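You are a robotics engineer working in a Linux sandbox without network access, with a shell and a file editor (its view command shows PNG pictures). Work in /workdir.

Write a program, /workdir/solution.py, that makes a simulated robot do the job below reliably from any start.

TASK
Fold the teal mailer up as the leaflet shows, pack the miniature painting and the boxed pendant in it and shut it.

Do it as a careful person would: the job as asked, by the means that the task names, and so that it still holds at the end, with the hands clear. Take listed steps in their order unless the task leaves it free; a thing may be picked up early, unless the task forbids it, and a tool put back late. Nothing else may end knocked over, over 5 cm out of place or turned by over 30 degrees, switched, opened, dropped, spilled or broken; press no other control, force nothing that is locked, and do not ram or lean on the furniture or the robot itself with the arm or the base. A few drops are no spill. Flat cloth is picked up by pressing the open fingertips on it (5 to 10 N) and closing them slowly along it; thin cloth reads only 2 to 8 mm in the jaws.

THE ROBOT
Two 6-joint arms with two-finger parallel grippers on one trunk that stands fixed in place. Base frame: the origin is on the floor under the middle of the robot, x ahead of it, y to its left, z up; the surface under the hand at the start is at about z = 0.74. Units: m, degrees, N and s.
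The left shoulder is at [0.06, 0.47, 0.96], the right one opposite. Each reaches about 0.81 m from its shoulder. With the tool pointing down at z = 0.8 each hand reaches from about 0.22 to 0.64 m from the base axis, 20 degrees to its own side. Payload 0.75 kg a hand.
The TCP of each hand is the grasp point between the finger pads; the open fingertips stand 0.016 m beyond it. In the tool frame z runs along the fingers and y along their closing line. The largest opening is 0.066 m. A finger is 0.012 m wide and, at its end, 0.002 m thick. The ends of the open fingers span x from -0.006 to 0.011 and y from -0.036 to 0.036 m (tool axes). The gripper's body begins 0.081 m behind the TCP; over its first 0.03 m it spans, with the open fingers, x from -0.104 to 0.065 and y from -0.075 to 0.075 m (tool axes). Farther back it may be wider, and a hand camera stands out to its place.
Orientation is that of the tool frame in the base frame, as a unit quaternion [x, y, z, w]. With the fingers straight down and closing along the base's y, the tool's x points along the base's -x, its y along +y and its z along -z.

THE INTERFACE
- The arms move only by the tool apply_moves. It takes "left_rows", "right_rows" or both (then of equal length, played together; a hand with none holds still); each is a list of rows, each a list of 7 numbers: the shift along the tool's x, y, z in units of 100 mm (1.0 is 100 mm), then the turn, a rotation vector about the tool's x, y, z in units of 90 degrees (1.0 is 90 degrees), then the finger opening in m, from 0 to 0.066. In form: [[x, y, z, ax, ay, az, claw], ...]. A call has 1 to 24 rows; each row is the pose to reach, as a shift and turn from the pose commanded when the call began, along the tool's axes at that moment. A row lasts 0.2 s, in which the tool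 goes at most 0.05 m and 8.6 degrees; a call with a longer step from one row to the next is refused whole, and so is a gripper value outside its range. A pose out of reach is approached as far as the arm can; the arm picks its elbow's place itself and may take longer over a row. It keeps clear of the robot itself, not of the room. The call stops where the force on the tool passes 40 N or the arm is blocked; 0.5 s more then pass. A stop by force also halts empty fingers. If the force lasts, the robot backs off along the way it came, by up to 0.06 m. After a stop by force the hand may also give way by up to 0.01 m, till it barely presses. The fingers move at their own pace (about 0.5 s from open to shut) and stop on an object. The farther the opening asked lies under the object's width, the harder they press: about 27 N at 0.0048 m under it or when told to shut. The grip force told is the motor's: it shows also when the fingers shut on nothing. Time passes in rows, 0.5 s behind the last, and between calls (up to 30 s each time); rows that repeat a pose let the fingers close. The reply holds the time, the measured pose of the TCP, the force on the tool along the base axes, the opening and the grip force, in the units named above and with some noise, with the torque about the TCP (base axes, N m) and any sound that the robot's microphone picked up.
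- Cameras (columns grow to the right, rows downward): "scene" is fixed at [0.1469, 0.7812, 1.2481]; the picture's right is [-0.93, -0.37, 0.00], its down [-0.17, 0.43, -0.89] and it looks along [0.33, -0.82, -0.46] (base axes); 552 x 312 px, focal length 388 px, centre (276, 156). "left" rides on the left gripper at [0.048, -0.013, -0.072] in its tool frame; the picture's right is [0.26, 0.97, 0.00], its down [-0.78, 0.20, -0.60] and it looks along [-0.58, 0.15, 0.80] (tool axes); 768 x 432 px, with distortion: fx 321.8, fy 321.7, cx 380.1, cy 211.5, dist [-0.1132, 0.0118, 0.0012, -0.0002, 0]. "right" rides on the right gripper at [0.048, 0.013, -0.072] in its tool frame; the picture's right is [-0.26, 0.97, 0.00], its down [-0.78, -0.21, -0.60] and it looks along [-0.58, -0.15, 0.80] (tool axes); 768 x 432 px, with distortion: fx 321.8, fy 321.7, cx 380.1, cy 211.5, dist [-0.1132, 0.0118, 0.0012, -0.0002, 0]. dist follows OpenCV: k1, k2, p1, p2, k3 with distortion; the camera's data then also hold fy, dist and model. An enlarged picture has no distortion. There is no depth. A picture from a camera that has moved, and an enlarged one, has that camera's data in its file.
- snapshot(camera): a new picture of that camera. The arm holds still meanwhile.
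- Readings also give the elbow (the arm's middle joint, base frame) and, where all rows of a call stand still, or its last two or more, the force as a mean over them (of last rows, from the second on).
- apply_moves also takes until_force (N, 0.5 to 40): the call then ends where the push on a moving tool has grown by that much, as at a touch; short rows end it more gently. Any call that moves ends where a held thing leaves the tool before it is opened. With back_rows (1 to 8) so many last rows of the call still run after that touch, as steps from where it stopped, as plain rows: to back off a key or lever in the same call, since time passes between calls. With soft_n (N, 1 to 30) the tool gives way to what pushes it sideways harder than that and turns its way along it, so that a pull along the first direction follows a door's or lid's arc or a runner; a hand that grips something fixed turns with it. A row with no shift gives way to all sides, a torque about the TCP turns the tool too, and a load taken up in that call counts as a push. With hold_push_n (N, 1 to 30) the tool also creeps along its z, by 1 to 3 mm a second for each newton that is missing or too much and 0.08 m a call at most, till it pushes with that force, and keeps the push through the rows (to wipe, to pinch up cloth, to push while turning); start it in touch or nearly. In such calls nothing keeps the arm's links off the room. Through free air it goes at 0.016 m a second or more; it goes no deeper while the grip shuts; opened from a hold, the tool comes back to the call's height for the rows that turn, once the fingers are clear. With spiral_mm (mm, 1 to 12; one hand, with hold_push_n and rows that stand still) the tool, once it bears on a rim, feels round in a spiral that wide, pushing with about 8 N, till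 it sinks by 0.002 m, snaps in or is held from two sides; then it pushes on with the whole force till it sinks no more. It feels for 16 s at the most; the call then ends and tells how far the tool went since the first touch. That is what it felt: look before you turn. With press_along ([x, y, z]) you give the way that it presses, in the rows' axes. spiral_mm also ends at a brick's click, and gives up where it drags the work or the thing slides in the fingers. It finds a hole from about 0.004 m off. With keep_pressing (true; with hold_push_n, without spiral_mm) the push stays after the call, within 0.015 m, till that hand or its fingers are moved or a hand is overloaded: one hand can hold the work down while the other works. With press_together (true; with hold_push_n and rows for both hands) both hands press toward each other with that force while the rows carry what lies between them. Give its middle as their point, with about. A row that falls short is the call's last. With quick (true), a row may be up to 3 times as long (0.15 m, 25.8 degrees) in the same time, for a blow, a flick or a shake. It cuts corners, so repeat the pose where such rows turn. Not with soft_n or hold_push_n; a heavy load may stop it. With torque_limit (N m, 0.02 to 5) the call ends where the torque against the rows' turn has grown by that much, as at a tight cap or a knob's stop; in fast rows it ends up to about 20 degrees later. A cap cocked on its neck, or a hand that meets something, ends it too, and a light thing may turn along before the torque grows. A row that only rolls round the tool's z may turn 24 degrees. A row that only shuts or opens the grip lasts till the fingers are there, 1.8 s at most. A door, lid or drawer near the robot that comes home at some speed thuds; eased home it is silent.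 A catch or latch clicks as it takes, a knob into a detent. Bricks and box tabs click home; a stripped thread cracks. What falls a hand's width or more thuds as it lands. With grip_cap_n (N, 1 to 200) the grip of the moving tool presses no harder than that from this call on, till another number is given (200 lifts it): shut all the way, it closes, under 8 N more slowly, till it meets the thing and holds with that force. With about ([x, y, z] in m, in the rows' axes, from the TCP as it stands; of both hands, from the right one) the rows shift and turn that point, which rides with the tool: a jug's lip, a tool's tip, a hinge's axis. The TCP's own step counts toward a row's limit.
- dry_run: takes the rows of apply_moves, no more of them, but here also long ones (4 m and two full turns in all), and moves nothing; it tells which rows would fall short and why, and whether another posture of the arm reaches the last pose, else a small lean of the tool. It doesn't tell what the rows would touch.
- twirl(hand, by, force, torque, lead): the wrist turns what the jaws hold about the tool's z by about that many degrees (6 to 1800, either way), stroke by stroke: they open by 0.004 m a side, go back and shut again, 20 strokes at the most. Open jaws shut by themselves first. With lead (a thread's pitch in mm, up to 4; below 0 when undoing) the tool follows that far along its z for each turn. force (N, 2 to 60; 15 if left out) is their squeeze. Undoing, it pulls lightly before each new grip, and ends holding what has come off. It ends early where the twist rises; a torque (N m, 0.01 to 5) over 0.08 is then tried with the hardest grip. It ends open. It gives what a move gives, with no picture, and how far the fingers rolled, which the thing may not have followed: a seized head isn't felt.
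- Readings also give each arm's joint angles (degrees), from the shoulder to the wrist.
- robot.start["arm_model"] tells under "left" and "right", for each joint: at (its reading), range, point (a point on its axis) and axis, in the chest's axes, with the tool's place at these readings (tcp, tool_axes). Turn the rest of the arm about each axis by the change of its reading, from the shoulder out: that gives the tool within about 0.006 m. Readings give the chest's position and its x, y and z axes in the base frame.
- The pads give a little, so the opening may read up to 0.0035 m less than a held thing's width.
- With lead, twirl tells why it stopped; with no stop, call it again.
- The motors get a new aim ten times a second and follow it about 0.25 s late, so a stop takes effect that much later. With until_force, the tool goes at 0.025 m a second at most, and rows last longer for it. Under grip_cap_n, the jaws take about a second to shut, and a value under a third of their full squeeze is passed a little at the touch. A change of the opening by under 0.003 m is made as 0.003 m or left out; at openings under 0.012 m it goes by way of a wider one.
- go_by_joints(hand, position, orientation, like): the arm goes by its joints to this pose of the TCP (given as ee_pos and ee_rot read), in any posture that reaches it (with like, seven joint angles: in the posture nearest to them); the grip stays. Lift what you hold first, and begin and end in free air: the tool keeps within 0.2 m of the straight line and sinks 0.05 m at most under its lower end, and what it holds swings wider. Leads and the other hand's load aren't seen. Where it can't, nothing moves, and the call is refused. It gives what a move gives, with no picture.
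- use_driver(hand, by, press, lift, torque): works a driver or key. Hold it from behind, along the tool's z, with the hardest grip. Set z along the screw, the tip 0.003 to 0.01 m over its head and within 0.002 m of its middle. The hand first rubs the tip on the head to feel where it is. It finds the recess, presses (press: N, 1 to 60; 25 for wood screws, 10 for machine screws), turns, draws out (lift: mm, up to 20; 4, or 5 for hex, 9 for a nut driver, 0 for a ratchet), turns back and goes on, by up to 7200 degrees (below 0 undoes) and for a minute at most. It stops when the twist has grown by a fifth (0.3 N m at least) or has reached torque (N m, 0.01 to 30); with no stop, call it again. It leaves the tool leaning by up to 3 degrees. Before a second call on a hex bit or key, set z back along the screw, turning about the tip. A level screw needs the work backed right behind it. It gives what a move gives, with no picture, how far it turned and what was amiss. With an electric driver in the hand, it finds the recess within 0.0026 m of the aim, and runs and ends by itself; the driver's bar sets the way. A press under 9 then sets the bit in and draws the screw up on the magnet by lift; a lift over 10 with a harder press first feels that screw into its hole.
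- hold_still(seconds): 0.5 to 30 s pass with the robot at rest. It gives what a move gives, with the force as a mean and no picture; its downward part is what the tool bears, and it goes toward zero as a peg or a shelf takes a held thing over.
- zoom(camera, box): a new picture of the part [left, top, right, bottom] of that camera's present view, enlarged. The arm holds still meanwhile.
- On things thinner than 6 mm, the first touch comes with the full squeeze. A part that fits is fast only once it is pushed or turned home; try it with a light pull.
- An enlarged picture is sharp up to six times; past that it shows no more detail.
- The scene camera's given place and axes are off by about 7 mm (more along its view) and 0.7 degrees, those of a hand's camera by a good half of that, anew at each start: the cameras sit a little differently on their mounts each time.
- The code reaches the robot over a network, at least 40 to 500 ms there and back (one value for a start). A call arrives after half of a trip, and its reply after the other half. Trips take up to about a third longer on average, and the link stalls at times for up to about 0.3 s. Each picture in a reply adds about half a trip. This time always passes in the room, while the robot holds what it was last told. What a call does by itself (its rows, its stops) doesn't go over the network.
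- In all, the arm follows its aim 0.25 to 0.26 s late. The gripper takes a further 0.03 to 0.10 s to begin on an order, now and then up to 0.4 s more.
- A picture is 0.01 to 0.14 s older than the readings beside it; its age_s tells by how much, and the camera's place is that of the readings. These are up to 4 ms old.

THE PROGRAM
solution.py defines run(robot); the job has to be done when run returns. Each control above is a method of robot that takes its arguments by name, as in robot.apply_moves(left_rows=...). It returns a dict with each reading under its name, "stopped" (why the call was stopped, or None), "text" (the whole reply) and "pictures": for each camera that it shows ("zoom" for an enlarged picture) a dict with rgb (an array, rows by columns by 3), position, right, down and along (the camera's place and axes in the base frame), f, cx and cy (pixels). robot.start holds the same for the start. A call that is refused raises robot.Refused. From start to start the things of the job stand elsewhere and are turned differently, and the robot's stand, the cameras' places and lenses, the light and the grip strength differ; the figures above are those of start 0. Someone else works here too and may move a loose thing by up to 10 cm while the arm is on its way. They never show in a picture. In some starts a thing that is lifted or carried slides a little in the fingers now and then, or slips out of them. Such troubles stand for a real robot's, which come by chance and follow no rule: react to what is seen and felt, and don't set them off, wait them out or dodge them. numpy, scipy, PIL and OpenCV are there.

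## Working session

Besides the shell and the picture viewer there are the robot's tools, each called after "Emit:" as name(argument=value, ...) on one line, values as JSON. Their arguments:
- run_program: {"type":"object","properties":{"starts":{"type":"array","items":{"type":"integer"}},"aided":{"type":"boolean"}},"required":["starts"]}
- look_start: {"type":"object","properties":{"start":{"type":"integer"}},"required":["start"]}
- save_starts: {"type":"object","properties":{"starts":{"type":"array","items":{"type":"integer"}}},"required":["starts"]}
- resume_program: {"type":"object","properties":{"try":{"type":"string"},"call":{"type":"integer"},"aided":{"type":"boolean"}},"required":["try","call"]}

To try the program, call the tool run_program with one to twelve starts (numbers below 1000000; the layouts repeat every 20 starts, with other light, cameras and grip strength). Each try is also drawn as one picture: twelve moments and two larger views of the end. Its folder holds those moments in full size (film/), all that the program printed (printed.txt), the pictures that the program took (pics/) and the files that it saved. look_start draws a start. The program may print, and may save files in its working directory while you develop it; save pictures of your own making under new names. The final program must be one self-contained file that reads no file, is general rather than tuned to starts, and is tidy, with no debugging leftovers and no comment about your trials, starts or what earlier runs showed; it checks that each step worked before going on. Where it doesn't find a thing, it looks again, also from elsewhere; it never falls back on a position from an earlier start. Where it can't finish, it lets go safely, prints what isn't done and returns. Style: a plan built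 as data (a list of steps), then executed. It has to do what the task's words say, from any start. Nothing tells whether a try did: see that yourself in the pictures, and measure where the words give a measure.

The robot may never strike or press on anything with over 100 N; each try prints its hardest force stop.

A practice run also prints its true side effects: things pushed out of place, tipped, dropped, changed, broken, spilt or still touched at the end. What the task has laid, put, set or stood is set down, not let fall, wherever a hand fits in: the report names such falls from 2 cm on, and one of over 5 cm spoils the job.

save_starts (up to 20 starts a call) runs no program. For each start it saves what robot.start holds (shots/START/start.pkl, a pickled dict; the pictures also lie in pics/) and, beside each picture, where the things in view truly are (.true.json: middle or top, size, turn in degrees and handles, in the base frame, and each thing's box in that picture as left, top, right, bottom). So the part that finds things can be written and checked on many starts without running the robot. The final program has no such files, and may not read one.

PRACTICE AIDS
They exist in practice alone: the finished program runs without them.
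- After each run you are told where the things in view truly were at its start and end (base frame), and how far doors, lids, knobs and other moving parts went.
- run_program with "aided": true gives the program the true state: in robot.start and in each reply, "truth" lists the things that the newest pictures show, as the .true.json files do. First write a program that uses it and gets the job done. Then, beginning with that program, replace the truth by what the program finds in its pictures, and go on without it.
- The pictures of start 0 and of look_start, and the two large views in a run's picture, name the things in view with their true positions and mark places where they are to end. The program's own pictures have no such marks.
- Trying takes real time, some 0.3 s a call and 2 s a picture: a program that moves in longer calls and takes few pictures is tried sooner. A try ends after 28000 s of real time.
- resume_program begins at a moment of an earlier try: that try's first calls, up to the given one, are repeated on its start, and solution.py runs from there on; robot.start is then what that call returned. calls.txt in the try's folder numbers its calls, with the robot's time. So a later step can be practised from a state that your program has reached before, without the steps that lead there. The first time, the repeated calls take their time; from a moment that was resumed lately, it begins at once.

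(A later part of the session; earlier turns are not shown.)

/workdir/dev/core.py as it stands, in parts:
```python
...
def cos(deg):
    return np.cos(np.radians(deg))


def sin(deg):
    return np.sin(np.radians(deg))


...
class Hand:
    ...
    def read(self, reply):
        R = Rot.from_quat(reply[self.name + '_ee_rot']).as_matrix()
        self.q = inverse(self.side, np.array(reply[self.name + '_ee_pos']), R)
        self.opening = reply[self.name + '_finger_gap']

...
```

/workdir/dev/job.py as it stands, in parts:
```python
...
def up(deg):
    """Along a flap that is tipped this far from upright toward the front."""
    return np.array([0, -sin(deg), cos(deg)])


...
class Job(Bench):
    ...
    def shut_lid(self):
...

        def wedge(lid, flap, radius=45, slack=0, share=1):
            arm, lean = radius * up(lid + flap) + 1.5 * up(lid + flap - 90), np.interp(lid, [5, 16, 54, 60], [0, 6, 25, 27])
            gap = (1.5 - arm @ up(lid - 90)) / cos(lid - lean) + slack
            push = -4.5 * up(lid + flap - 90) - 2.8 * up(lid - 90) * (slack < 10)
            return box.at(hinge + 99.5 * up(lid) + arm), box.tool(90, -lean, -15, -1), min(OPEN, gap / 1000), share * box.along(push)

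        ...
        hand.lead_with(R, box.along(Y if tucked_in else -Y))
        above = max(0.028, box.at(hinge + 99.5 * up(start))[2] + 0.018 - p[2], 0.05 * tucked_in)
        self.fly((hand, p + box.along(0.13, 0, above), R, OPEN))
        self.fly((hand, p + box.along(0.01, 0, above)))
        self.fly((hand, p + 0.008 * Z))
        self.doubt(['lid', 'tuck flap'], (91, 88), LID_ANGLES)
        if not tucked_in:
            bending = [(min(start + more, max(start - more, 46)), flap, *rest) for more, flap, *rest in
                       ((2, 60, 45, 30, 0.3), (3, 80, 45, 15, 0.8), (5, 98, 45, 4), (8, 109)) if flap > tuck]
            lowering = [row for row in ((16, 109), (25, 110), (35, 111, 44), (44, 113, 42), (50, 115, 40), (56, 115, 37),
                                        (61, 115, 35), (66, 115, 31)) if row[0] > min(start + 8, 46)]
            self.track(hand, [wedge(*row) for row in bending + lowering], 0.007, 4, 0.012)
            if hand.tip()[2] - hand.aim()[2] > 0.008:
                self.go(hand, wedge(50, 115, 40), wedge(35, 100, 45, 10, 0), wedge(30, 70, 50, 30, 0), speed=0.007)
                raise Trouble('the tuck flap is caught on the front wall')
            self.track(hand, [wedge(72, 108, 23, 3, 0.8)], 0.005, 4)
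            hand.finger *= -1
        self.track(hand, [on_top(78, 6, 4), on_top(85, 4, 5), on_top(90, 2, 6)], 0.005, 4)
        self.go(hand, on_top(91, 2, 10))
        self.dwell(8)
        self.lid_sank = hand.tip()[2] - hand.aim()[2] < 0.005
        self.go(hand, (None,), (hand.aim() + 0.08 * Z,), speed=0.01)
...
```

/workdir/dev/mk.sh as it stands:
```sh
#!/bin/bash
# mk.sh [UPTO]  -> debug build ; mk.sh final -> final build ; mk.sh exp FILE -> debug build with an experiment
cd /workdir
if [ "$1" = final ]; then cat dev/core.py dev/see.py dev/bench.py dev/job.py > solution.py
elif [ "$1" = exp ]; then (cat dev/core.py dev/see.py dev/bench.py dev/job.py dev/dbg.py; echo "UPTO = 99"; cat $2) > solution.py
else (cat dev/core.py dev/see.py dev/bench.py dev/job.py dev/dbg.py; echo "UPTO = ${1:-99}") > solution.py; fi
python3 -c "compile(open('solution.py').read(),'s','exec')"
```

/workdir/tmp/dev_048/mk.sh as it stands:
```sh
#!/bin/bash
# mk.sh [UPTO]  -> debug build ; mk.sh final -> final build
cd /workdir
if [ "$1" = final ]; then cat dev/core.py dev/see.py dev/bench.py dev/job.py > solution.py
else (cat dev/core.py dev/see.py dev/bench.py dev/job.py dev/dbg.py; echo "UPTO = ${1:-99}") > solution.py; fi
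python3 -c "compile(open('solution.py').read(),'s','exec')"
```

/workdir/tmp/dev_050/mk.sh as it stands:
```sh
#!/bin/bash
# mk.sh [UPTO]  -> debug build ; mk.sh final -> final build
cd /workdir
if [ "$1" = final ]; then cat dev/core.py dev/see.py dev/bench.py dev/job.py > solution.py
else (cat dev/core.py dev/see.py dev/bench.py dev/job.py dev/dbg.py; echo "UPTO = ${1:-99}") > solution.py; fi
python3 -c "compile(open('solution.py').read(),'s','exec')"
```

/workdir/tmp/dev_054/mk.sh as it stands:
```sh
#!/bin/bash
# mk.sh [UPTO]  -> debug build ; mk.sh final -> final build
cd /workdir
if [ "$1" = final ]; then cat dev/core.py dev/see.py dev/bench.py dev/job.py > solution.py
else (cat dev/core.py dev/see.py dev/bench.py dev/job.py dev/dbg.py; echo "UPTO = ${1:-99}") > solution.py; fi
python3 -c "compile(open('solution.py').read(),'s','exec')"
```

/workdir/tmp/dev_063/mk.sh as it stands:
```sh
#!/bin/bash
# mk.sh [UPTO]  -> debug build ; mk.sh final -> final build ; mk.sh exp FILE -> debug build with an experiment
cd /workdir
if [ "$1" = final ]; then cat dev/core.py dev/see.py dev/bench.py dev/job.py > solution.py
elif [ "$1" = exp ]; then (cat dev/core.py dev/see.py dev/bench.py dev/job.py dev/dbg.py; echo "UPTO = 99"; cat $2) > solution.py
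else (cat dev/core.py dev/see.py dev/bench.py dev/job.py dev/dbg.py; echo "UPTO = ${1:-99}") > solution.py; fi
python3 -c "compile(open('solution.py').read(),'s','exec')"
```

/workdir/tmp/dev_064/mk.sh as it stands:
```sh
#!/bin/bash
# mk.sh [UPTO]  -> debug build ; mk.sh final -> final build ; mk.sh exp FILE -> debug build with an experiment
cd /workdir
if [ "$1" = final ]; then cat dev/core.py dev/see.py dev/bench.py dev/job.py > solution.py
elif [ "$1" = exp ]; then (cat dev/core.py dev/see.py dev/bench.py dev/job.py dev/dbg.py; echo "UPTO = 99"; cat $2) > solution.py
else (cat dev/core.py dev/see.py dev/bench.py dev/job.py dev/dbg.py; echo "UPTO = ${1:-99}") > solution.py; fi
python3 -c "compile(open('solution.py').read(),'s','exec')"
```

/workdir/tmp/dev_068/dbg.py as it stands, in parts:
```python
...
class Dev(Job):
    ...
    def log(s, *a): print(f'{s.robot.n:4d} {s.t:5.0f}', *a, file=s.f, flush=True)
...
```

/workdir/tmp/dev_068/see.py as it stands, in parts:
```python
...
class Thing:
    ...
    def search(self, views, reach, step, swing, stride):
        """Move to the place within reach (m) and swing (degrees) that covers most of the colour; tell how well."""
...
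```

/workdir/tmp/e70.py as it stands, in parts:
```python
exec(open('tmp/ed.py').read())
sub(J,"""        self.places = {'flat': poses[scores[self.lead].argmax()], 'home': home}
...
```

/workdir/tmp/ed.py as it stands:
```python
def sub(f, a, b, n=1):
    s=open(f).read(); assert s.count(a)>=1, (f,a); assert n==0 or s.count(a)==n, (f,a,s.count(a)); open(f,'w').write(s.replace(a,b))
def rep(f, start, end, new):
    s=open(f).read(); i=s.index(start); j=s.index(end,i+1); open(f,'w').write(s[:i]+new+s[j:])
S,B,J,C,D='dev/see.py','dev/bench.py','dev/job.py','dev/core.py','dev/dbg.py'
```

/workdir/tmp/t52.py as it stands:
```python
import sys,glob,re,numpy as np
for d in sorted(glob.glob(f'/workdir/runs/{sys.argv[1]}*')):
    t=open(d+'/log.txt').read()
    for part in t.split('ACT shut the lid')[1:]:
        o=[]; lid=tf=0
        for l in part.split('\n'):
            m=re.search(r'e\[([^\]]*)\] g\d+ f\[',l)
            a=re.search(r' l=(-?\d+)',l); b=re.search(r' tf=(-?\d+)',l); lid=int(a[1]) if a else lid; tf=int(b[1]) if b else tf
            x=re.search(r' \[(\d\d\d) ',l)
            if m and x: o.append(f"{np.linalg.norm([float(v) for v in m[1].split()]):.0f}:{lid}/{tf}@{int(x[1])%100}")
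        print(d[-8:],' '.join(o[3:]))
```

```bash
cd /workdir; sed -n 526,548p runs/068_start55/log.txt | cut -c1-200; for d in runs/06[2-8]_*; do awk -v d=$d '/ACT shut/{f=1} f&&/left the tool/{n++; s=s" "$1} f&&/TROUBLE/{t++} END{if(f)print d, n+0, s, "trouble", t+0}' $d/log.txt; done
```

```text
 607  1062 NOTE ['stopped in row 2 (right hand): the held thing left the tool; the commanded pose is now the measured one']
 608  1064   mv  r [  2. -37.  94.] e[2.6 4.2 3.9] g45 f[ 1.  1. -6.] [353 -1 -90] l=34 tf=124
 609  1065   mv  r [  2. -38.  86.] e[ 2.6 11.8  8.6] g45 f[-2.  3. -7.] [346 -1 -90] l=24
 609  1065 TROUBLE shut the lid: the right hand is held up
 610  1067   mv  r [  5.  -6. 103.] e[-0.2  1.6  3.6] g45 m[-34.   1.  10.] [340 -1 -90] l=17 tf=71
 611  1068   mv  r [  5.  -6. 103.] e[-0.7  1.4  4. ] g66 [340 -1 -90] 
 612  1070   mv  r [ 24. -34. 165.] e[ 0.5 -1.9 -0.2] g66 [340 -1 -90] 
 613  1074   mv  r [197. -37. 170.] e[-1.2 -0.8  0.7] g66 [340 -1 -90] 
 614  1075   mv  [340 -1 -90] 
 615  1077   mv  [340 -1 -90] 
 617  1088   mv  [340 -1 -90] 
 620  1088 LOOK True ['115/135', '246/270', '131/147'] [341.   -2.9 -90.4] l=15 tf=70 off [ 1.  -1.9 -0.4] llw 101/94 rlw 100/95
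 620  1088 ACT shut the lid
 622  1106   mv  l [170.  70. 100.] e[ 0.3 -0.6  2.5] g0 [340 -1 -90] 
 623  1107   mv  l [100.  85.  55.] e[-1.3 -0.7  2.1] g0 [340 -1 -90] 
 625  1107 LOOK True ['268/286', '99/118'] [340.   -5.4 -90.7]  off [ 0.  -4.4 -0.7] rlw 101/95
 626  1108   mv  l [ 8. 70. 45.] e[-0.3  0.1  0.5] g0 [340 -1 -90] 
 627  1110   mv  l [ 8. 56. 45.] e[ 1.4  1.4 -0.7] g0 [339 -1 -90] 
 628  1111   mv  l [ 8. 56. 45.] e[ 1.4  1.4 -0.6] g0 [339 -1 -90] 
 630  1111 LOOK True ['252/268', '121/138'] [339.6  -4.9 -90.5]  off [ 0.6 -3.9 -0.4] rlw 99/95
 631  1114   mv  r [132. -23. 209.] e[ 0.4 -1.2 -0.7] g66 [339 -1 -90] 
 632  1116   mv  r [ 12. -23. 209.] e[ 1.6 -0.7 -0.5] g66 [339 -1 -90] 
 633  1117   mv  r [  2. -23. 167.] e[0.6 1.6 0.1] g66 [339 -1 -90] 
runs/064_start107 3  610 615 617 trouble 0
runs/064_start145 6  625 627 629 669 671 673 trouble 1
runs/064_start22 2  796 801 trouble 0
runs/064_start30 0  trouble 0
runs/064_start33 3  661 664 666 trouble 0
runs/064_start37 1  647 trouble 0
runs/064_start40 4  664 666 669 671 trouble 0
runs/064_start41 3  649 651 655 trouble 0
runs/068_start116 1  661 trouble 0
runs/068_start24 3  657 660 662 trouble 0
runs/068_start43 1  649 trouble 0
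runs/068_start46 3  655 658 660 trouble 0
runs/068_start48 4  656 658 660 663 trouble 0
runs/068_start49 1  656 trouble 0
runs/068_start51 3  697 701 704 trouble 0
runs/068_start52 1  716 trouble 0
runs/068_start54 1  679 trouble 0
runs/068_start55 4  607 640 643 645 trouble 1
runs/068_start58 1  683 trouble 0
```

```bash
cd /workdir; cat > tmp/t61.py <<'E'
import re,sys,glob,numpy as np
num=r'-?\d+\.?\d*'
for d in sorted(sum([glob.glob(f'runs/{p}_*') for p in sys.argv[1:]],[])):
    L=open(d+'/log.txt').read().split('\n'); on=False; est=None; ang={}; out=[]
    for l in L:
        m=re.search(r'LOOK True \[.*?\] \[(.*?)\]',l)
        if m: est=[float(x) for x in re.findall(num,m[1])]
        if ' mv ' in l or 'STEP' in l:
            for k,v in re.findall(r' (l|tf|bw)=(-?\d+)',l): ang[k]=float(v)
        if 'ACT shut' in l: on=True; out.append('|')
        m=re.search(r'mv  [lr] \[(.*?)\] e\[(.*?)\] g(\d+) f\[(.*?)\] \[(\d+) ',l)
        if on and m:
            p=np.array([float(x) for x in re.findall(num,m[1])])+[float(x) for x in re.findall(num,m[2])]
            y=p[1]+est[0]-float(m[5]); lid=np.radians(ang.get('l',0)+ang['bw']-90); bw=np.radians(ang['bw'])
            top=np.array([51.6+58.8*np.cos(bw)-99.5*np.sin(lid),1.5+58.8*np.sin(bw)+99.5*np.cos(lid)])
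            a=lid+np.radians(ang['tf']); v=np.array([y,p[2]])-top
            if ang.get('l',0)<70: out.append('%d:r%.0f'%(ang.get('l',0),v@[-np.sin(a),np.cos(a)]))
    if on: print(d[5:],' '.join(out))
E
python3 tmp/t61.py 064 068 | cut -c1-230
```

```text
064_start107 | 4:r48 6:r48 10:r48 10:r47 13:r55 17:r56 27:r54 38:r51 41:r49 47:r46 51:r45 58:r39 61:r38
064_start145 | 4:r40 7:r37 10:r39 10:r42 10:r51 18:r48 28:r48 38:r47 24:r62 19:r60 19:r62 19:r60 19:r60 17:r-15 17:r-17 24:r-25 | 18:r39 22:r39 22:r41 22:r47 30:r45 37:r48 46:r45 50:r43 62:r36 62:r36 62:r36
064_start22 | 4:r46 7:r43 11:r43 11:r42 13:r49 20:r50 31:r48 42:r44 46:r43 52:r41 57:r40 63:r36 65:r34
064_start30 | 9:r37 11:r34 15:r36 15:r38 18:r38 21:r43 30:r44 42:r41 46:r40 60:r34 63:r34 65:r32 67:r31
064_start33 | 7:r41 9:r38 13:r38 13:r38 16:r39 19:r45 26:r48 36:r44 44:r44 57:r38 57:r39 62:r35 64:r34
064_start37 | 4:r40 6:r38 10:r39 10:r40 17:r41 21:r46 30:r46 39:r46 45:r43 59:r36 62:r35 69:r30 69:r31
064_start40 | 7:r41 9:r39 13:r38 13:r42 16:r44 19:r50 28:r50 37:r47 47:r43 56:r38 60:r37 65:r33 65:r35
064_start41 | 14:r40 17:r37 23:r35 23:r35 23:r45 30:r47 37:r47 44:r46 52:r42 58:r39 61:r37 63:r36
068_start116 | 4:r49 6:r46 10:r46 10:r47 14:r52 19:r53 29:r52 40:r47 45:r46 61:r35 61:r37 61:r38 61:r38
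068_start24 | 5:r38 6:r36 11:r37 11:r37 11:r46 20:r45 29:r46 38:r46 43:r46 59:r38 61:r37 61:r39 65:r35
068_start43 | 5:r41 7:r39 10:r41 10:r43 14:r47 20:r48 30:r48 40:r46 44:r45 47:r46 53:r45 60:r39 60:r40
068_start46 | 7:r45 9:r42 14:r42 14:r42 17:r44 21:r48 30:r48 40:r46 46:r45 56:r38 62:r35 65:r33 66:r33
068_start48 | 4:r45 4:r44 11:r40 11:r41 11:r51 19:r49 30:r48 38:r47 45:r44 54:r40 57:r39 66:r33 66:r33
068_start49 | 4:r43 7:r39 10:r40 10:r42 14:r45 20:r46 30:r46 41:r44 46:r45 61:r36 63:r35 63:r35 66:r32
068_start51 | 3:r40 6:r37 9:r39 9:r41 13:r46 20:r46 29:r47 41:r44 45:r43 50:r43 57:r41 62:r37 64:r38
068_start52 | 5:r48 9:r46 11:r46 11:r47 16:r51 24:r49 35:r47 43:r45 50:r41 64:r30 64:r31 64:r31 68:r26
068_start54 | 8:r40 10:r37 14:r37 14:r38 16:r40 20:r45 28:r46 38:r44 43:r44 53:r41 58:r39 64:r35 66:r33
068_start55 | 4:r46 6:r43 10:r43 10:r43 15:r45 21:r47 31:r47 34:r50 24:r61 | 20:r44 25:r44 25:r46 30:r47 37:r47 47:r43 57:r37 57:r38 66:r31 66:r32
068_start58 | 4:r47 5:r46 9:r47 9:r47 13:r51 17:r54 26:r54 36:r50 42:r48 52:r43 58:r39 64:r34 64:r34
```

```bash
cd /workdir; cat > tmp/e71.py <<'E'
exec(open('tmp/ed.py').read())
sub(J,"def wedge(lid, flap, radius=45, slack=0, share=1):","def wedge(lid, flap, radius=41, slack=0, share=1):")
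sub(J,"push = -4.5 * up(lid + flap - 90)","push = -5 * up(lid + flap - 90)")
sub(J,"((2, 60, 45, 30, 0.3), (3, 80, 45, 15, 0.8), (5, 98, 45, 4), (8, 109))","((2, 60, 42, 30, 0.3), (3, 80, 42, 15, 0.8), (5, 98, 41, 4), (8, 109, 40))")
sub(J,"""((16, 109), (25, 110), (35, 111, 44), (44, 113, 42), (50, 115, 40), (56, 115, 37),
                                        (61, 115, 35), (66, 115, 31))""","""((16, 109, 38), (25, 110, 36), (35, 111, 36), (44, 113, 36), (50, 115, 36),
                                        (56, 115, 35), (61, 115, 34), (66, 115, 31))""")
sub(J,"wedge(50, 115, 40), wedge(35, 100, 45, 10, 0)","wedge(50, 115, 36), wedge(35, 100, 42, 10, 0)")
E
python3 tmp/e71.py; dev/mk.sh; grep -h "STEP 28" runs/068_start55/log.txt runs/068_start58/log.txt | cut -c1-80; cp runs/068_start55/state28.pkl state.pkl
```

```text
 580  1016 STEP 28 bend the tuck flap True x1 [360 0 -90] bw=90 fw=90 lbe=89 lfe
 668  1159 STEP 28 bend the tuck flap True x1 [372 0 -93] bw=90 fw=90 lbe=89 lfe
```

Emit:
resume_program(try="068_start55", call=580, aided=true)

```text
start 55: the program ran to its end; ended at 1100 s after 47 calls; force stops 0; side effects: none; picture: runs/069_start55/film.png
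truly, at the start (base frame, m): teal mailer middle [0.371, 0.002, 0.741], turned -114.0 degrees; miniature painting middle [0.406, 0.273, 0.748], turned -76.0 degrees; teal mailer inside top [0.374, 0.0, 0.743], turned -114.0 degrees; boxed pendant middle [0.386, -0.361, 0.749], turned -99.0 degrees; teal mailer right back ear middle [0.399, -0.129, 0.741], turned to 0.0 degrees (shut 90.0, open 0.0); teal mailer right lid wing middle [0.476, -0.154, 0.741], turned to 0.0 degrees (shut 90.0, open 0.0); teal mailer right wall top middle [0.309, -0.136, 0.741], turned to -0.0 degrees (shut 90.0, open 0.0); teal mailer right inner wall middle [0.295, -0.165, 0.741], turned to -0.0 degrees (shut 90.0, open 0.0); teal mailer right outer wall middle [0.322, -0.106, 0.741], turned to -0.0 degrees (shut 90.0, open 0.0); teal mailer left front ear middle [0.343, 0.132, 0.741], turned to -0.0 degrees (shut 90.0, open 0.0); teal mailer left outer wall middle [0.419, 0.109, 0.741], turned to -0.0 degrees (shut 90.0, open 0.0); teal mailer front wall middle [0.297, 0.035, 0.741], turned to 0.0 degrees (shut 90.0, open 0.0); teal mailer left wall top middle [0.433, 0.139, 0.741], turned to -0.0 degrees (shut 90.0, open 0.0); teal mailer back wall middle [0.445, -0.032, 0.741], turned to -0.0 degrees (shut 90.0, open 0.0); teal mailer lid middle [0.517, -0.064, 0.741], turned to -0.0 degrees (shut 90.0, open 0.0); teal mailer left inner wall middle [0.446, 0.168, 0.741], turned to -0.0 degrees (shut 90.0, open 0.0)
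truly, at the end (base frame, m): teal mailer middle [0.352, 0.002, 0.741], turned -90.0 degrees; teal mailer right wall top middle [0.351, -0.083, 0.8], turned to 90.7 degrees (shut 90.0, open 0.0); teal mailer left wall top middle [0.352, 0.087, 0.801], turned to 90.1 degrees (shut 90.0, open 0.0); teal mailer right outer wall middle [0.351, -0.087, 0.771], turned to 89.5 degrees (shut 90.0, open 0.0); teal mailer left outer wall middle [0.352, 0.09, 0.771], turned to 89.5 degrees (shut 90.0, open 0.0); teal mailer right inner wall middle [0.352, -0.08, 0.772], turned to 88.6 degrees (shut 90.0, open 0.0); teal mailer left inner wall middle [0.352, 0.083, 0.772], turned to 89.2 degrees (shut 90.0, open 0.0); teal mailer right lid wing middle [0.353, -0.074, 0.777], turned to 94.6 degrees (shut 90.0, open 0.0); teal mailer left lid wing middle [0.354, 0.077, 0.777], turned to 94.5 degrees (shut 90.0, open 0.0); teal mailer lid middle [0.352, 0.002, 0.798], turned to 91.5 degrees (shut 90.0, open 0.0); teal mailer front wall middle [0.3, 0.002, 0.771], turned to 89.3 degrees (shut 90.0, open 0.0); teal mailer tuck flap middle [0.303, 0.002, 0.77], turned to 88.1 degrees (shut 90.0, open 0.0); teal mailer back wall middle [0.403, 0.001, 0.771], turned to 91.2 degrees (shut 90.0, open 0.0)
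truly, parts that move: teal mailer right back ear turns from 90 (shut) to 0 (open) degrees: 0 at the start, -4.1 to 155.7 on the way, 89.5 at the end; teal mailer right lid wing turns from 90 (shut) to 0 (open) degrees: 0 at the start, -0.1 to 172 on the way, 94.6 at the end; teal mailer right wall top turns from 90 (shut) to 0 (open) degrees: -0 at the start, -0 to 98.4 on the way, 90.7 at the end; teal mailer right inner wall turns from 90 (shut) to 0 (open) degrees: -0 at the start, -0.1 to 110 on the way, 88.6 at the end; teal mailer right outer wall turns from 90 (shut) to 0 (open) degrees: -0 at the start, -0.1 to 90.5 on the way, 89.5 at the end; teal mailer left front ear turns from 90 (shut) to 0 (open) degrees: -0 at the start, -23.7 to 158.5 on the way, 89.4 at the end; teal mailer left outer wall turns from 90 (shut) to 0 (open) degrees: -0 at the start, -0.1 to 91.2 on the way, 89.5 at the end; teal mailer front wall turns from 90 (shut) to 0 (open) degrees: 0 at the start, 0 to 144.9 on the way, 89.3 at the end
step 29, 1099 s, real 165 s;
```

```bash
cd /workdir; python3 - <<'E'
s=open('tmp/t61.py').read().replace("est=None; ang={}","est=None; ang={'bw':90,'tf':47}")
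open('tmp/t61.py','w').write(s)
E
python3 tmp/t61.py 069; python3 tmp/t52.py 069 | cut -c1-220; grep -A24 "ACT shut" runs/069_start55/log.txt | tail -16 | cut -c1-150
```

```text
069_start55 | 5:r42 7:r40 10:r39 10:r38 12:r42 19:r39 33:r37 40:r40 51:r37 56:r35 61:r34 66:r31 66:r32
_start55 2:10/110@59 4:12/112@59 7:19/112@58 2:33/115@58 4:40/120@58 4:51/120@58 1:56/120@58 0:61/118@58 0:66/116@59 5:66/116@59 4:79/99@53 3:86/94@52 2:91/88@51 2:91/88@51
 596  1046   mv  l [ 8. 56. 45.] e[ 2.2  1.7 -1.4] g0 [359 0 -90] 
 598  1046 LOOK True ['243/247', '213/239'] [359.2  -3.7 -90.6]  off [ 0.2 -3.7 -0.6] llw 104/94!! rlw 103/95
 599  1049   mv  r [132.  18. 216.] e[-0.2 -1.5 -0.9] g64 [359 0 -90] 
 600  1051   mv  r [ 12.  18. 216.] e[ 0.9 -1.1  0.4] g64 [359 0 -90] 
 601  1051   mv  r [  2.  18. 196.] e[0.6 2.  0.6] g64 [359 0 -90] 
 602  1053   mv  r [  2.   8. 180.] e[ 0.1 -0.9  1.7] g64 f[-0. -1. -1.] [359 0 -90] l=5 tf=58
 603  1054   mv  r [  2.   1. 165.] e[-0.1 -1.5 -1.1] g58 f[-1.  0. -5.] [359 0 -90] l=7 tf=81
 604  1056   mv  r [  2.  -1. 150.] e[ 0.1 -3.  -1. ] g46 f[-1. -1. -6.] [359 0 -90] l=10 tf=98
 605  1056   mv  r [  2.  -2. 141.] e[-0.3  1.4  0.9] g41 f[-2.  2. -5.] [359 0 -90] tf=110
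 606  1058   mv  r [  2.  -9. 135.] e[0.2 3.3 1.8] g38 f[-2.  2. -6.] [359 0 -90] l=12 tf=112
 607  1059   mv  r [  2. -18. 126.] e[0.3 4.8 4.8] g38 f[-1.  2. -6.] [358 0 -90] l=19
 608  1061   mv  r [  2. -28. 113.] e[0.7 1.9 0.8] g38 f[-1.  2. -8.] [358 -1 -90] l=33 tf=115
 609  1062   mv  r [  2. -34.  99.] e[1.2 3.8 1. ] g38 f[-1.  2. -8.] [358 -1 -90] l=40 tf=120
 610  1063   mv  r [  2. -37.  90.] e[ 0.6  1.1 -3.3] g39 f[-1.  2. -7.] [358 -1 -90] l=51
 611  1064   mv  r [  2. -39.  82.] e[ 0.4  1.2 -0.8] g39 f[ 1.  1. -4.] [358 -1 -90] l=56
 612  1066   mv  r [  2. -41.  75.] e[0.1 0.2 0.1] g39 f[ 2.  0. -3.] [358 -1 -90] l=61 tf=118
```

```bash
cd /workdir; rm -rf tmp/dev_070; cp -r dev tmp/dev_070; dev/mk.sh
```

```text
(no output)
```

Emit:
run_program(starts=[60,61,62,65,67,70,73,77,79,78,75,64], aided=true)

```text
start 60: the program ran to its end; ended at 1294 s after 689 calls; force stops 0; side effects: none; picture: runs/070_start60/film.png
truly, at the start (base frame, m): teal mailer middle [0.357, -0.114, 0.741], turned -26.0 degrees; miniature painting middle [0.338, 0.28, 0.748], turned -59.0 degrees; teal mailer inside top [0.359, -0.11, 0.743], turned -26.0 degrees; boxed pendant middle [0.349, -0.319, 0.749], turned -107.0 degrees; teal mailer left lid wing middle [0.34, 0.074, 0.741], turned to 0.0 degrees (shut 90.0, open 0.0); teal mailer left back ear middle [0.296, 0.005, 0.741], turned to 0.0 degrees (shut 90.0, open 0.0); teal mailer lid middle [0.428, 0.03, 0.741], turned to -0.0 degrees (shut 90.0, open 0.0); teal mailer back wall middle [0.393, -0.041, 0.741], turned to -0.0 degrees (shut 90.0, open 0.0); teal mailer tuck flap middle [0.462, 0.098, 0.741], turned to -0.0 degrees (shut 90.0, open 0.0); teal mailer right front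 ear middle [0.418, -0.233, 0.741], turned to -0.0 degrees (shut 90.0, open 0.0); teal mailer left outer wall middle [0.251, -0.061, 0.741], turned to -0.0 degrees (shut 90.0, open 0.0); teal mailer left inner wall middle [0.193, -0.033, 0.741], turned to -0.0 degrees (shut 90.0, open 0.0); teal mailer right lid wing middle [0.517, -0.014, 0.741], turned to 0.0 degrees (shut 90.0, open 0.0); teal mailer right wall top middle [0.492, -0.181, 0.741], turned to -0.0 degrees (shut 90.0, open 0.0); teal mailer right inner wall middle [0.521, -0.195, 0.741], turned to -0.0 degrees (shut 90.0, open 0.0); teal mailer right outer wall middle [0.463, -0.166, 0.741], turned to -0.0 degrees (shut 90.0, open 0.0)
truly, at the end (base frame, m): teal mailer middle [0.344, 0.0, 0.741], turned -91.0 degrees; teal mailer left wall top middle [0.345, 0.086, 0.801], turned to 89.5 degrees (shut 90.0, open 0.0); teal mailer right wall top middle [0.343, -0.085, 0.801], turned to 90.4 degrees (shut 90.0, open 0.0); teal mailer left outer wall middle [0.345, 0.089, 0.771], turned to 89.5 degrees (shut 90.0, open 0.0); teal mailer right outer wall middle [0.343, -0.088, 0.771], turned to 89.5 degrees (shut 90.0, open 0.0); teal mailer left inner wall middle [0.345, 0.082, 0.772], turned to 89.8 degrees (shut 90.0, open 0.0); teal mailer left lid wing middle [0.346, 0.076, 0.777], turned to 94.9 degrees (shut 90.0, open 0.0); teal mailer right inner wall middle [0.343, -0.081, 0.772], turned to 88.9 degrees (shut 90.0, open 0.0); teal mailer right lid wing middle [0.344, -0.075, 0.777], turned to 94.5 degrees (shut 90.0, open 0.0); teal mailer lid middle [0.344, 0.0, 0.798], turned to 91.5 degrees (shut 90.0, open 0.0); teal mailer front wall middle [0.292, 0.001, 0.771], turned to 89.3 degrees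 (shut 90.0, open 0.0); teal mailer tuck flap middle [0.295, 0.001, 0.77], turned to 88.1 degrees (shut 90.0, open 0.0); teal mailer back wall middle [0.395, 0.0, 0.771], turned to 91.2 degrees (shut 90.0, open 0.0)
truly, parts that move: teal mailer left lid wing turns from 90 (shut) to 0 (open) degrees: 0 at the start, -0.2 to 172 on the way, 94.9 at the end; teal mailer left back ear turns from 90 (shut) to 0 (open) degrees: 0 at the start, -1.5 to 158 on the way, 89.5 at the end; teal mailer lid turns from 90 (shut) to 0 (open) degrees: -0 at the start, -1.8 to 91.5 on the way, 91.5 at the end; teal mailer back wall turns from 90 (shut) to 0 (open) degrees: -0 at the start, -0 to 91.3 on the way, 91.2 at the end; teal mailer tuck flap turns from 90 (shut) to 0 (open) degrees: -0 at the start, -0 to 122.5 on the way, 88.1 at the end; teal mailer right front ear turns from 90 (shut) to 0 (open) degrees: -0 at the start, -15.6 to 157 on the way, 89.4 at the end; teal mailer left outer wall turns from 90 (shut) to 0 (open) degrees: -0 at the start, -0.1 to 91.9 on the way, 89.5 at the end; teal mailer left inner wall turns from 90 (shut) to 0 (open) degrees: -0 at the start, -0 to 109.1 on the way, 89.8 at the end
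step 29, 1293 s, real 1539 s; lay the mailer straight x3 True | pack the boxed pendant: the boxed pendant slipped out of the fingers | pack the boxed pendant x2 True

start 61: the program ran to its end; ended at 1426 s after 724 calls; force stops 0; side effects: none; picture: runs/070_start61/film.png
truly, at the start (base frame, m): teal mailer middle [0.361, 0.066, 0.741], turned -61.0 degrees; miniature painting middle [0.398, 0.318, 0.748], turned -85.0 degrees; teal mailer inside top [0.364, 0.068, 0.743], turned -61.0 degrees; boxed pendant middle [0.401, -0.309, 0.749], turned -57.0 degrees; teal mailer left back ear middle [0.379, 0.199, 0.741], turned to 0.0 degrees (shut 90.0, open 0.0); teal mailer left outer wall middle [0.304, 0.17, 0.741], turned to -0.0 degrees (shut 90.0, open 0.0); teal mailer left wall top middle [0.288, 0.198, 0.741], turned to -0.0 degrees (shut 90.0, open 0.0); teal mailer left lid wing middle [0.454, 0.23, 0.741], turned to 0.0 degrees (shut 90.0, open 0.0); teal mailer back wall middle [0.432, 0.105, 0.741], turned to -0.0 degrees (shut 90.0, open 0.0); teal mailer left inner wall middle [0.273, 0.226, 0.741], turned to -0.0 degrees (shut 90.0, open 0.0); teal mailer lid middle [0.501, 0.143, 0.741], turned to -0.0 degrees (shut 90.0, open 0.0); teal mailer left front ear middle [0.239, 0.122, 0.741], turned to -0.0 degrees (shut 90.0, open 0.0); teal mailer front wall middle [0.29, 0.027, 0.741], turned to 0.0 degrees (shut 90.0, open 0.0); teal mailer tuck flap middle [0.568, 0.18, 0.741], turned to -0.0 degrees (shut 90.0, open 0.0); teal mailer right back ear middle [0.482, 0.01, 0.741], turned to 0.0 degrees (shut 90.0, open 0.0); teal mailer right lid wing middle [0.549, 0.057, 0.741], turned to 0.0 degrees (shut 90.0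, open 0.0)
truly, at the end (base frame, m): teal mailer right wall top middle [0.347, -0.086, 0.801], turned to 90.4 degrees (shut 90.0, open 0.0); teal mailer left wall top middle [0.351, 0.084, 0.801], turned to 89.3 degrees (shut 90.0, open 0.0); teal mailer right outer wall middle [0.347, -0.09, 0.771], turned to 89.5 degrees (shut 90.0, open 0.0); teal mailer left outer wall middle [0.351, 0.087, 0.771], turned to 89.5 degrees (shut 90.0, open 0.0); teal mailer right inner wall middle [0.347, -0.083, 0.772], turned to 88.9 degrees (shut 90.0, open 0.0); teal mailer right lid wing middle [0.349, -0.076, 0.777], turned to 95.3 degrees (shut 90.0, open 0.0); teal mailer left inner wall middle [0.351, 0.08, 0.772], turned to 90.0 degrees (shut 90.0, open 0.0); teal mailer left lid wing middle [0.352, 0.074, 0.777], turned to 95.4 degrees (shut 90.0, open 0.0); teal mailer lid middle [0.35, -0.001, 0.798], turned to 91.5 degrees (shut 90.0, open 0.0); teal mailer front wall middle [0.297, 0.0, 0.771], turned to 89.3 degrees (shut 90.0, open 0.0); teal mailer tuck flap middle [0.3, 0.0, 0.77], turned to 88.1 degrees (shut 90.0, open 0.0); teal mailer back wall middle [0.4, -0.002, 0.771], turned to 91.2 degrees (shut 90.0, open 0.0)
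truly, parts that move: teal mailer left back ear turns from 90 (shut) to 0 (open) degrees: 0 at the start, -10 to 158.8 on the way, 89.5 at the end; teal mailer left outer wall turns from 90 (shut) to 0 (open) degrees: -0 at the start, -0.1 to 92 on the way, 89.5 at the end; teal mailer left wall top turns from 90 (shut) to 0 (open) degrees: -0 at the start, -0 to 91.8 on the way, 89.3 at the end; teal mailer left lid wing turns from 90 (shut) to 0 (open) degrees: 0 at the start, 0 to 172 on the way, 95.4 at the end; teal mailer back wall turns from 90 (shut) to 0 (open) degrees: -0 at the start, -0 to 91.3 on the way, 91.2 at the end; teal mailer left inner wall turns from 90 (shut) to 0 (open) degrees: -0 at the start, -0 to 110.1 on the way, 90 at the end; teal mailer lid turns from 90 (shut) to 0 (open) degrees: -0 at the start, -1.7 to 91.5 on the way, 91.5 at the end; teal mailer left front ear turns from 90 (shut) to 0 (open) degrees: -0 at the start, -15.7 to 161.1 on the way, 89.4 at the end
step 29, 1424 s, real 1717 s; move the boxed pendant out of the way: the boxed pendant has been moved | move the boxed pendant out of the way x2 True

start 62: the program ran to its end; ended at 1321 s after 732 calls; force stops 0; side effects: none; picture: runs/070_start62/film.png
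truly, at the start (base frame, m): teal mailer middle [0.333, 0.111, 0.741], turned -152.0 degrees; miniature painting middle [0.349, 0.415, 0.748], turned -75.0 degrees; teal mailer inside top [0.335, 0.108, 0.743], turned -152.0 degrees; boxed pendant middle [0.291, -0.186, 0.749], turned -80.0 degrees; teal mailer back wall middle [0.372, 0.04, 0.741], turned to -0.0 degrees (shut 90.0, open 0.0); teal mailer lid middle [0.409, -0.03, 0.741], turned to -0.0 degrees (shut 90.0, open 0.0); teal mailer right lid wing middle [0.322, -0.077, 0.741], turned to 0.0 degrees (shut 90.0, open 0.0); teal mailer right back ear middle [0.276, -0.009, 0.741], turned to 0.0 degrees (shut 90.0, open 0.0); teal mailer tuck flap middle [0.444, -0.097, 0.741], turned to -0.0 degrees (shut 90.0, open 0.0); teal mailer right outer wall middle [0.229, 0.056, 0.741], turned to -0.0 degrees (shut 90.0, open 0.0); teal mailer left lid wing middle [0.496, 0.016, 0.741], turned to 0.0 degrees (shut 90.0, open 0.0); teal mailer left back ear middle [0.466, 0.091, 0.741], turned to 0.0 degrees (shut 90.0, open 0.0); teal mailer right wall top middle [0.2, 0.041, 0.741], turned to -0.0 degrees (shut 90.0, open 0.0); teal mailer right inner wall middle [0.172, 0.026, 0.741], turned to -0.0 degrees (shut 90.0, open 0.0); teal mailer left outer wall middle [0.438, 0.167, 0.741], turned to -0.0 degrees (shut 90.0, open 0.0); teal mailer front wall middle [0.296, 0.183, 0.741], turned to 0.0 degrees (shut 90.0, open 0.0)
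truly, at the end (base frame, m): teal mailer middle [0.357, 0.001, 0.741], turned -89.0 degrees; teal mailer left wall top middle [0.355, 0.087, 0.801], turned to 90.1 degrees (shut 90.0, open 0.0); teal mailer right wall top middle [0.359, -0.084, 0.8], turned to 90.5 degrees (shut 90.0, open 0.0); teal mailer left outer wall middle [0.355, 0.09, 0.771], turned to 89.5 degrees (shut 90.0, open 0.0); teal mailer right outer wall middle [0.359, -0.087, 0.771], turned to 89.5 degrees (shut 90.0, open 0.0); teal mailer left inner wall middle [0.355, 0.083, 0.772], turned to 89.2 degrees (shut 90.0, open 0.0); teal mailer left lid wing middle [0.356, 0.077, 0.777], turned to 94.8 degrees (shut 90.0, open 0.0); teal mailer right inner wall middle [0.359, -0.08, 0.772], turned to 88.8 degrees (shut 90.0, open 0.0); teal mailer right lid wing middle [0.36, -0.074, 0.777], turned to 94.4 degrees (shut 90.0, open 0.0); teal mailer lid middle [0.357, 0.001, 0.798], turned to 91.5 degrees (shut 90.0, open 0.0); teal mailer front wall middle [0.305, 0.0, 0.771], turned to 89.3 degrees (shut 90.0, open 0.0); teal mailer tuck flap middle [0.308, 0.0, 0.77], turned to 88.1 degrees (shut 90.0, open 0.0); teal mailer back wall middle [0.408, 0.003, 0.771], turned to 91.2 degrees (shut 90.0, open 0.0); mailer leaflet middle [0.707, 0.058, 0.873], turned -107.0 degrees
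truly, parts that move: teal mailer back wall turns from 90 (shut) to 0 (open) degrees: -0 at the start, -0.1 to 91.3 on the way, 91.2 at the end; teal mailer lid turns from 90 (shut) to 0 (open) degrees: -0 at the start, -1.8 to 91.5 on the way, 91.5 at the end; teal mailer right lid wing turns from 90 (shut) to 0 (open) degrees: 0 at the start, 0 to 172 on the way, 94.4 at the end; teal mailer right back ear turns from 90 (shut) to 0 (open) degrees: 0 at the start, -8.3 to 154.6 on the way, 89.5 at the end; teal mailer tuck flap turns from 90 (shut) to 0 (open) degrees: -0 at the start, -0 to 120.3 on the way, 88.1 at the end; teal mailer right outer wall turns from 90 (shut) to 0 (open) degrees: -0 at the start, -0.1 to 90.5 on the way, 89.5 at the end; teal mailer left lid wing turns from 90 (shut) to 0 (open) degrees: 0 at the start, -0.3 to 172 on the way, 94.8 at the end; teal mailer left back ear turns from 90 (shut) to 0 (open) degrees: 0 at the start, -1.6 to 160.9 on the way, 89.5 at the end
step 29, 1321 s, real 1570 s; lay the mailer straight x4 True

start 65: the program ran to its end; ended at 1511 s after 705 calls; force stops 0; side effects: none; picture: runs/070_start65/film.png
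truly, at the start (base frame, m): teal mailer middle [0.317, -0.062, 0.741], turned -113.0 degrees; miniature painting middle [0.298, 0.199, 0.748], turned -126.0 degrees; teal mailer inside top [0.321, -0.064, 0.743], turned -113.0 degrees; boxed pendant middle [0.282, -0.429, 0.749], turned -66.0 degrees; teal mailer left wall top middle [0.377, 0.076, 0.741], turned to -0.0 degrees (shut 90.0, open 0.0); teal mailer left outer wall middle [0.364, 0.046, 0.741], turned to -0.0 degrees (shut 90.0, open 0.0); teal mailer left front ear middle [0.286, 0.068, 0.741], turned to -0.0 degrees (shut 90.0, open 0.0); teal mailer left inner wall middle [0.389, 0.106, 0.741], turned to -0.0 degrees (shut 90.0, open 0.0); teal mailer right lid wing middle [0.426, -0.216, 0.741], turned to 0.0 degrees (shut 90.0, open 0.0); teal mailer left back ear middle [0.433, 0.005, 0.741], turned to 0.0 degrees (shut 90.0, open 0.0); teal mailer front wall middle [0.243, -0.03, 0.741], turned to 0.0 degrees (shut 90.0, open 0.0); teal mailer right back ear middle [0.348, -0.192, 0.741], turned to 0.0 degrees (shut 90.0, open 0.0); teal mailer back wall middle [0.391, -0.094, 0.741], turned to -0.0 degrees (shut 90.0, open 0.0); teal mailer right inner wall middle [0.245, -0.23, 0.741], turned to -0.0 degrees (shut 90.0, open 0.0); teal mailer right wall top middle [0.257, -0.201, 0.741], turned to -0.0 degrees (shut 90.0, open 0.0); teal mailer left lid wing middle [0.503, -0.035, 0.741], turned to 0.0 degrees (shut 90.0, open 0.0)
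truly, at the end (base frame, m): teal mailer middle [0.355, -0.005, 0.741], turned -90.0 degrees; teal mailer right wall top middle [0.356, -0.09, 0.801], turned to 89.9 degrees (shut 90.0, open 0.0); teal mailer left wall top middle [0.355, 0.081, 0.801], turned to 89.3 degrees (shut 90.0, open 0.0); teal mailer right outer wall middle [0.356, -0.093, 0.771], turned to 89.5 degrees (shut 90.0, open 0.0); teal mailer right inner wall middle [0.356, -0.086, 0.772], turned to 89.4 degrees (shut 90.0, open 0.0); teal mailer right lid wing middle [0.357, -0.08, 0.777], turned to 94.9 degrees (shut 90.0, open 0.0); teal mailer left outer wall middle [0.355, 0.084, 0.771], turned to 89.5 degrees (shut 90.0, open 0.0); teal mailer left inner wall middle [0.355, 0.077, 0.772], turned to 90.0 degrees (shut 90.0, open 0.0); teal mailer left lid wing middle [0.356, 0.07, 0.777], turned to 95.2 degrees (shut 90.0, open 0.0); teal mailer lid middle [0.356, -0.005, 0.798], turned to 91.5 degrees (shut 90.0, open 0.0); teal mailer front wall middle [0.304, -0.005, 0.771], turned to 89.3 degrees (shut 90.0, open 0.0); teal mailer tuck flap middle [0.307, -0.005, 0.77], turned to 88.1 degrees (shut 90.0, open 0.0); teal mailer back wall middle [0.406, -0.004, 0.771], turned to 91.2 degrees (shut 90.0, open 0.0); mailer leaflet middle [0.733, -0.085, 0.873], turned -79.0 degrees
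truly, parts that move: teal mailer left wall top turns from 90 (shut) to 0 (open) degrees: -0 at the start, -0 to 92.5 on the way, 89.3 at the end; teal mailer left outer wall turns from 90 (shut) to 0 (open) degrees: -0 at the start, -0.1 to 91.5 on the way, 89.5 at the end; teal mailer left front ear turns from 90 (shut) to 0 (open) degrees: -0 at the start, -20.9 to 157.3 on the way, 89.4 at the end; teal mailer left inner wall turns from 90 (shut) to 0 (open) degrees: -0 at the start, -0.1 to 109.1 on the way, 90 at the end; teal mailer right lid wing turns from 90 (shut) to 0 (open) degrees: 0 at the start, -0.2 to 172 on the way, 94.9 at the end; teal mailer left back ear turns from 90 (shut) to 0 (open) degrees: 0 at the start, -9 to 162.9 on the way, 89.5 at the end; teal mailer front wall turns from 90 (shut) to 0 (open) degrees: 0 at the start, 0 to 143.9 on the way, 89.3 at the end; teal mailer right back ear turns from 90 (shut) to 0 (open) degrees: 0 at the start, -4.1 to 159.1 on the way, 89.5 at the end
step 29, 1509 s, real 1712 s;

start 67: the program ran to its end; ended at 1345 s after 639 calls; force stops 0; side effects: none; picture: runs/070_start67/film.png
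truly, at the start (base frame, m): teal mailer middle [0.408, 0.014, 0.741], turned -128.0 degrees; miniature painting middle [0.395, 0.228, 0.748], turned -114.0 degrees; teal mailer inside top [0.412, 0.012, 0.743], turned -128.0 degrees; boxed pendant middle [0.431, -0.381, 0.749], turned -100.0 degrees; teal mailer right inner wall middle [0.296, -0.13, 0.741], turned to -0.0 degrees (shut 90.0, open 0.0); teal mailer right back ear middle [0.405, -0.119, 0.741], turned to 0.0 degrees (shut 90.0, open 0.0); teal mailer right wall top middle [0.316, -0.105, 0.741], turned to -0.0 degrees (shut 90.0, open 0.0); teal mailer right lid wing middle [0.475, -0.162, 0.741], turned to 0.0 degrees (shut 90.0, open 0.0); teal mailer right outer wall middle [0.336, -0.079, 0.741], turned to -0.0 degrees (shut 90.0, open 0.0); teal mailer front wall middle [0.345, 0.064, 0.741], turned to 0.0 degrees (shut 90.0, open 0.0); teal mailer right front ear middle [0.28, -0.022, 0.741], turned to -0.0 degrees (shut 90.0, open 0.0); teal mailer left front ear middle [0.412, 0.148, 0.741], turned to -0.0 degrees (shut 90.0, open 0.0); teal mailer back wall middle [0.472, -0.036, 0.741], turned to -0.0 degrees (shut 90.0, open 0.0); teal mailer lid middle [0.535, -0.084, 0.741], turned to -0.0 degrees (shut 90.0, open 0.0); teal mailer left outer wall middle [0.481, 0.107, 0.741], turned to -0.0 degrees (shut 90.0, open 0.0); teal mailer tuck flap middle [0.595, -0.131, 0.741], turned to -0.0 degrees (shut 90.0, open 0.0)
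truly, at the end (base frame, m): teal mailer right wall top middle [0.359, -0.09, 0.8], turned to 90.9 degrees (shut 90.0, open 0.0); teal mailer left wall top middle [0.354, 0.081, 0.801], turned to 90.1 degrees (shut 90.0, open 0.0); teal mailer right outer wall middle [0.359, -0.093, 0.771], turned to 89.5 degrees (shut 90.0, open 0.0); teal mailer left outer wall middle [0.354, 0.084, 0.771], turned to 89.5 degrees (shut 90.0, open 0.0); teal mailer left front ear middle [0.325, 0.08, 0.77], turned to 89.4 degrees (shut 90.0, open 0.0); teal mailer right inner wall middle [0.359, -0.086, 0.772], turned to 88.4 degrees (shut 90.0, open 0.0); teal mailer right lid wing middle [0.36, -0.079, 0.777], turned to 95.1 degrees (shut 90.0, open 0.0); teal mailer left inner wall middle [0.354, 0.077, 0.772], turned to 89.2 degrees (shut 90.0, open 0.0); teal mailer left lid wing middle [0.355, 0.071, 0.777], turned to 95.4 degrees (shut 90.0, open 0.0); teal mailer lid middle [0.357, -0.004, 0.798], turned to 91.5 degrees (shut 90.0, open 0.0); teal mailer front wall middle [0.304, -0.006, 0.771], turned to 89.3 degrees (shut 90.0, open 0.0); teal mailer tuck flap middle [0.307, -0.006, 0.77], turned to 88.1 degrees (shut 90.0, open 0.0); teal mailer back wall middle [0.407, -0.003, 0.771], turned to 91.2 degrees (shut 90.0, open 0.0)
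truly, parts that move: teal mailer right inner wall turns from 90 (shut) to 0 (open) degrees: -0 at the start, -0.1 to 109.3 on the way, 88.4 at the end; teal mailer right back ear turns from 90 (shut) to 0 (open) degrees: 0 at the start, -9.9 to 156.7 on the way, 89.5 at the end; teal mailer right wall top turns from 90 (shut) to 0 (open) degrees: -0 at the start, -0 to 98.4 on the way, 90.9 at the end; teal mailer right lid wing turns from 90 (shut) to 0 (open) degrees: 0 at the start, 0 to 172 on the way, 95.1 at the end; teal mailer right outer wall turns from 90 (shut) to 0 (open) degrees: -0 at the start, -0.1 to 90.5 on the way, 89.5 at the end; teal mailer front wall turns from 90 (shut) to 0 (open) degrees: 0 at the start, 0 to 143.3 on the way, 89.3 at the end; teal mailer right front ear turns from 90 (shut) to 0 (open) degrees: -0 at the start, -19.3 to 159.3 on the way, 89.4 at the end; teal mailer left front ear turns from 90 (shut) to 0 (open) degrees: -0 at the start, -19.3 to 157.3 on the way, 89.4 at the end
step 29, 1343 s, real 1566 s;

start 70: the program ran to its end; ended at 1538 s after 762 calls; force stops 0; side effects: none; picture: runs/070_start70/film.png
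truly, at the start (base frame, m): teal mailer middle [0.296, -0.008, 0.741], turned -97.0 degrees; miniature painting middle [0.332, 0.334, 0.748], turned -101.0 degrees; teal mailer inside top [0.3, -0.009, 0.743], turned -97.0 degrees; boxed pendant middle [0.293, -0.285, 0.749], turned -85.0 degrees; teal mailer left wall top middle [0.314, 0.142, 0.741], turned to -0.0 degrees (shut 90.0, open 0.0); teal mailer left inner wall middle [0.317, 0.173, 0.741], turned to -0.0 degrees (shut 90.0, open 0.0); teal mailer left outer wall middle [0.31, 0.109, 0.741], turned to -0.0 degrees (shut 90.0, open 0.0); teal mailer right outer wall middle [0.282, -0.125, 0.741], turned to -0.0 degrees (shut 90.0, open 0.0); teal mailer left back ear middle [0.387, 0.089, 0.741], turned to 0.0 degrees (shut 90.0, open 0.0); teal mailer right front ear middle [0.204, -0.105, 0.741], turned to -0.0 degrees (shut 90.0, open 0.0); teal mailer left front ear middle [0.229, 0.108, 0.741], turned to -0.0 degrees (shut 90.0, open 0.0); teal mailer right wall top middle [0.278, -0.158, 0.741], turned to -0.0 degrees (shut 90.0, open 0.0); teal mailer right back ear middle [0.362, -0.124, 0.741], turned to 0.0 degrees (shut 90.0, open 0.0); teal mailer right inner wall middle [0.274, -0.19, 0.741], turned to -0.0 degrees (shut 90.0, open 0.0); teal mailer front wall middle [0.215, 0.001, 0.741], turned to 0.0 degrees (shut 90.0, open 0.0); teal mailer back wall middle [0.376, -0.018, 0.741], turned to -0.0 degrees (shut 90.0, open 0.0)
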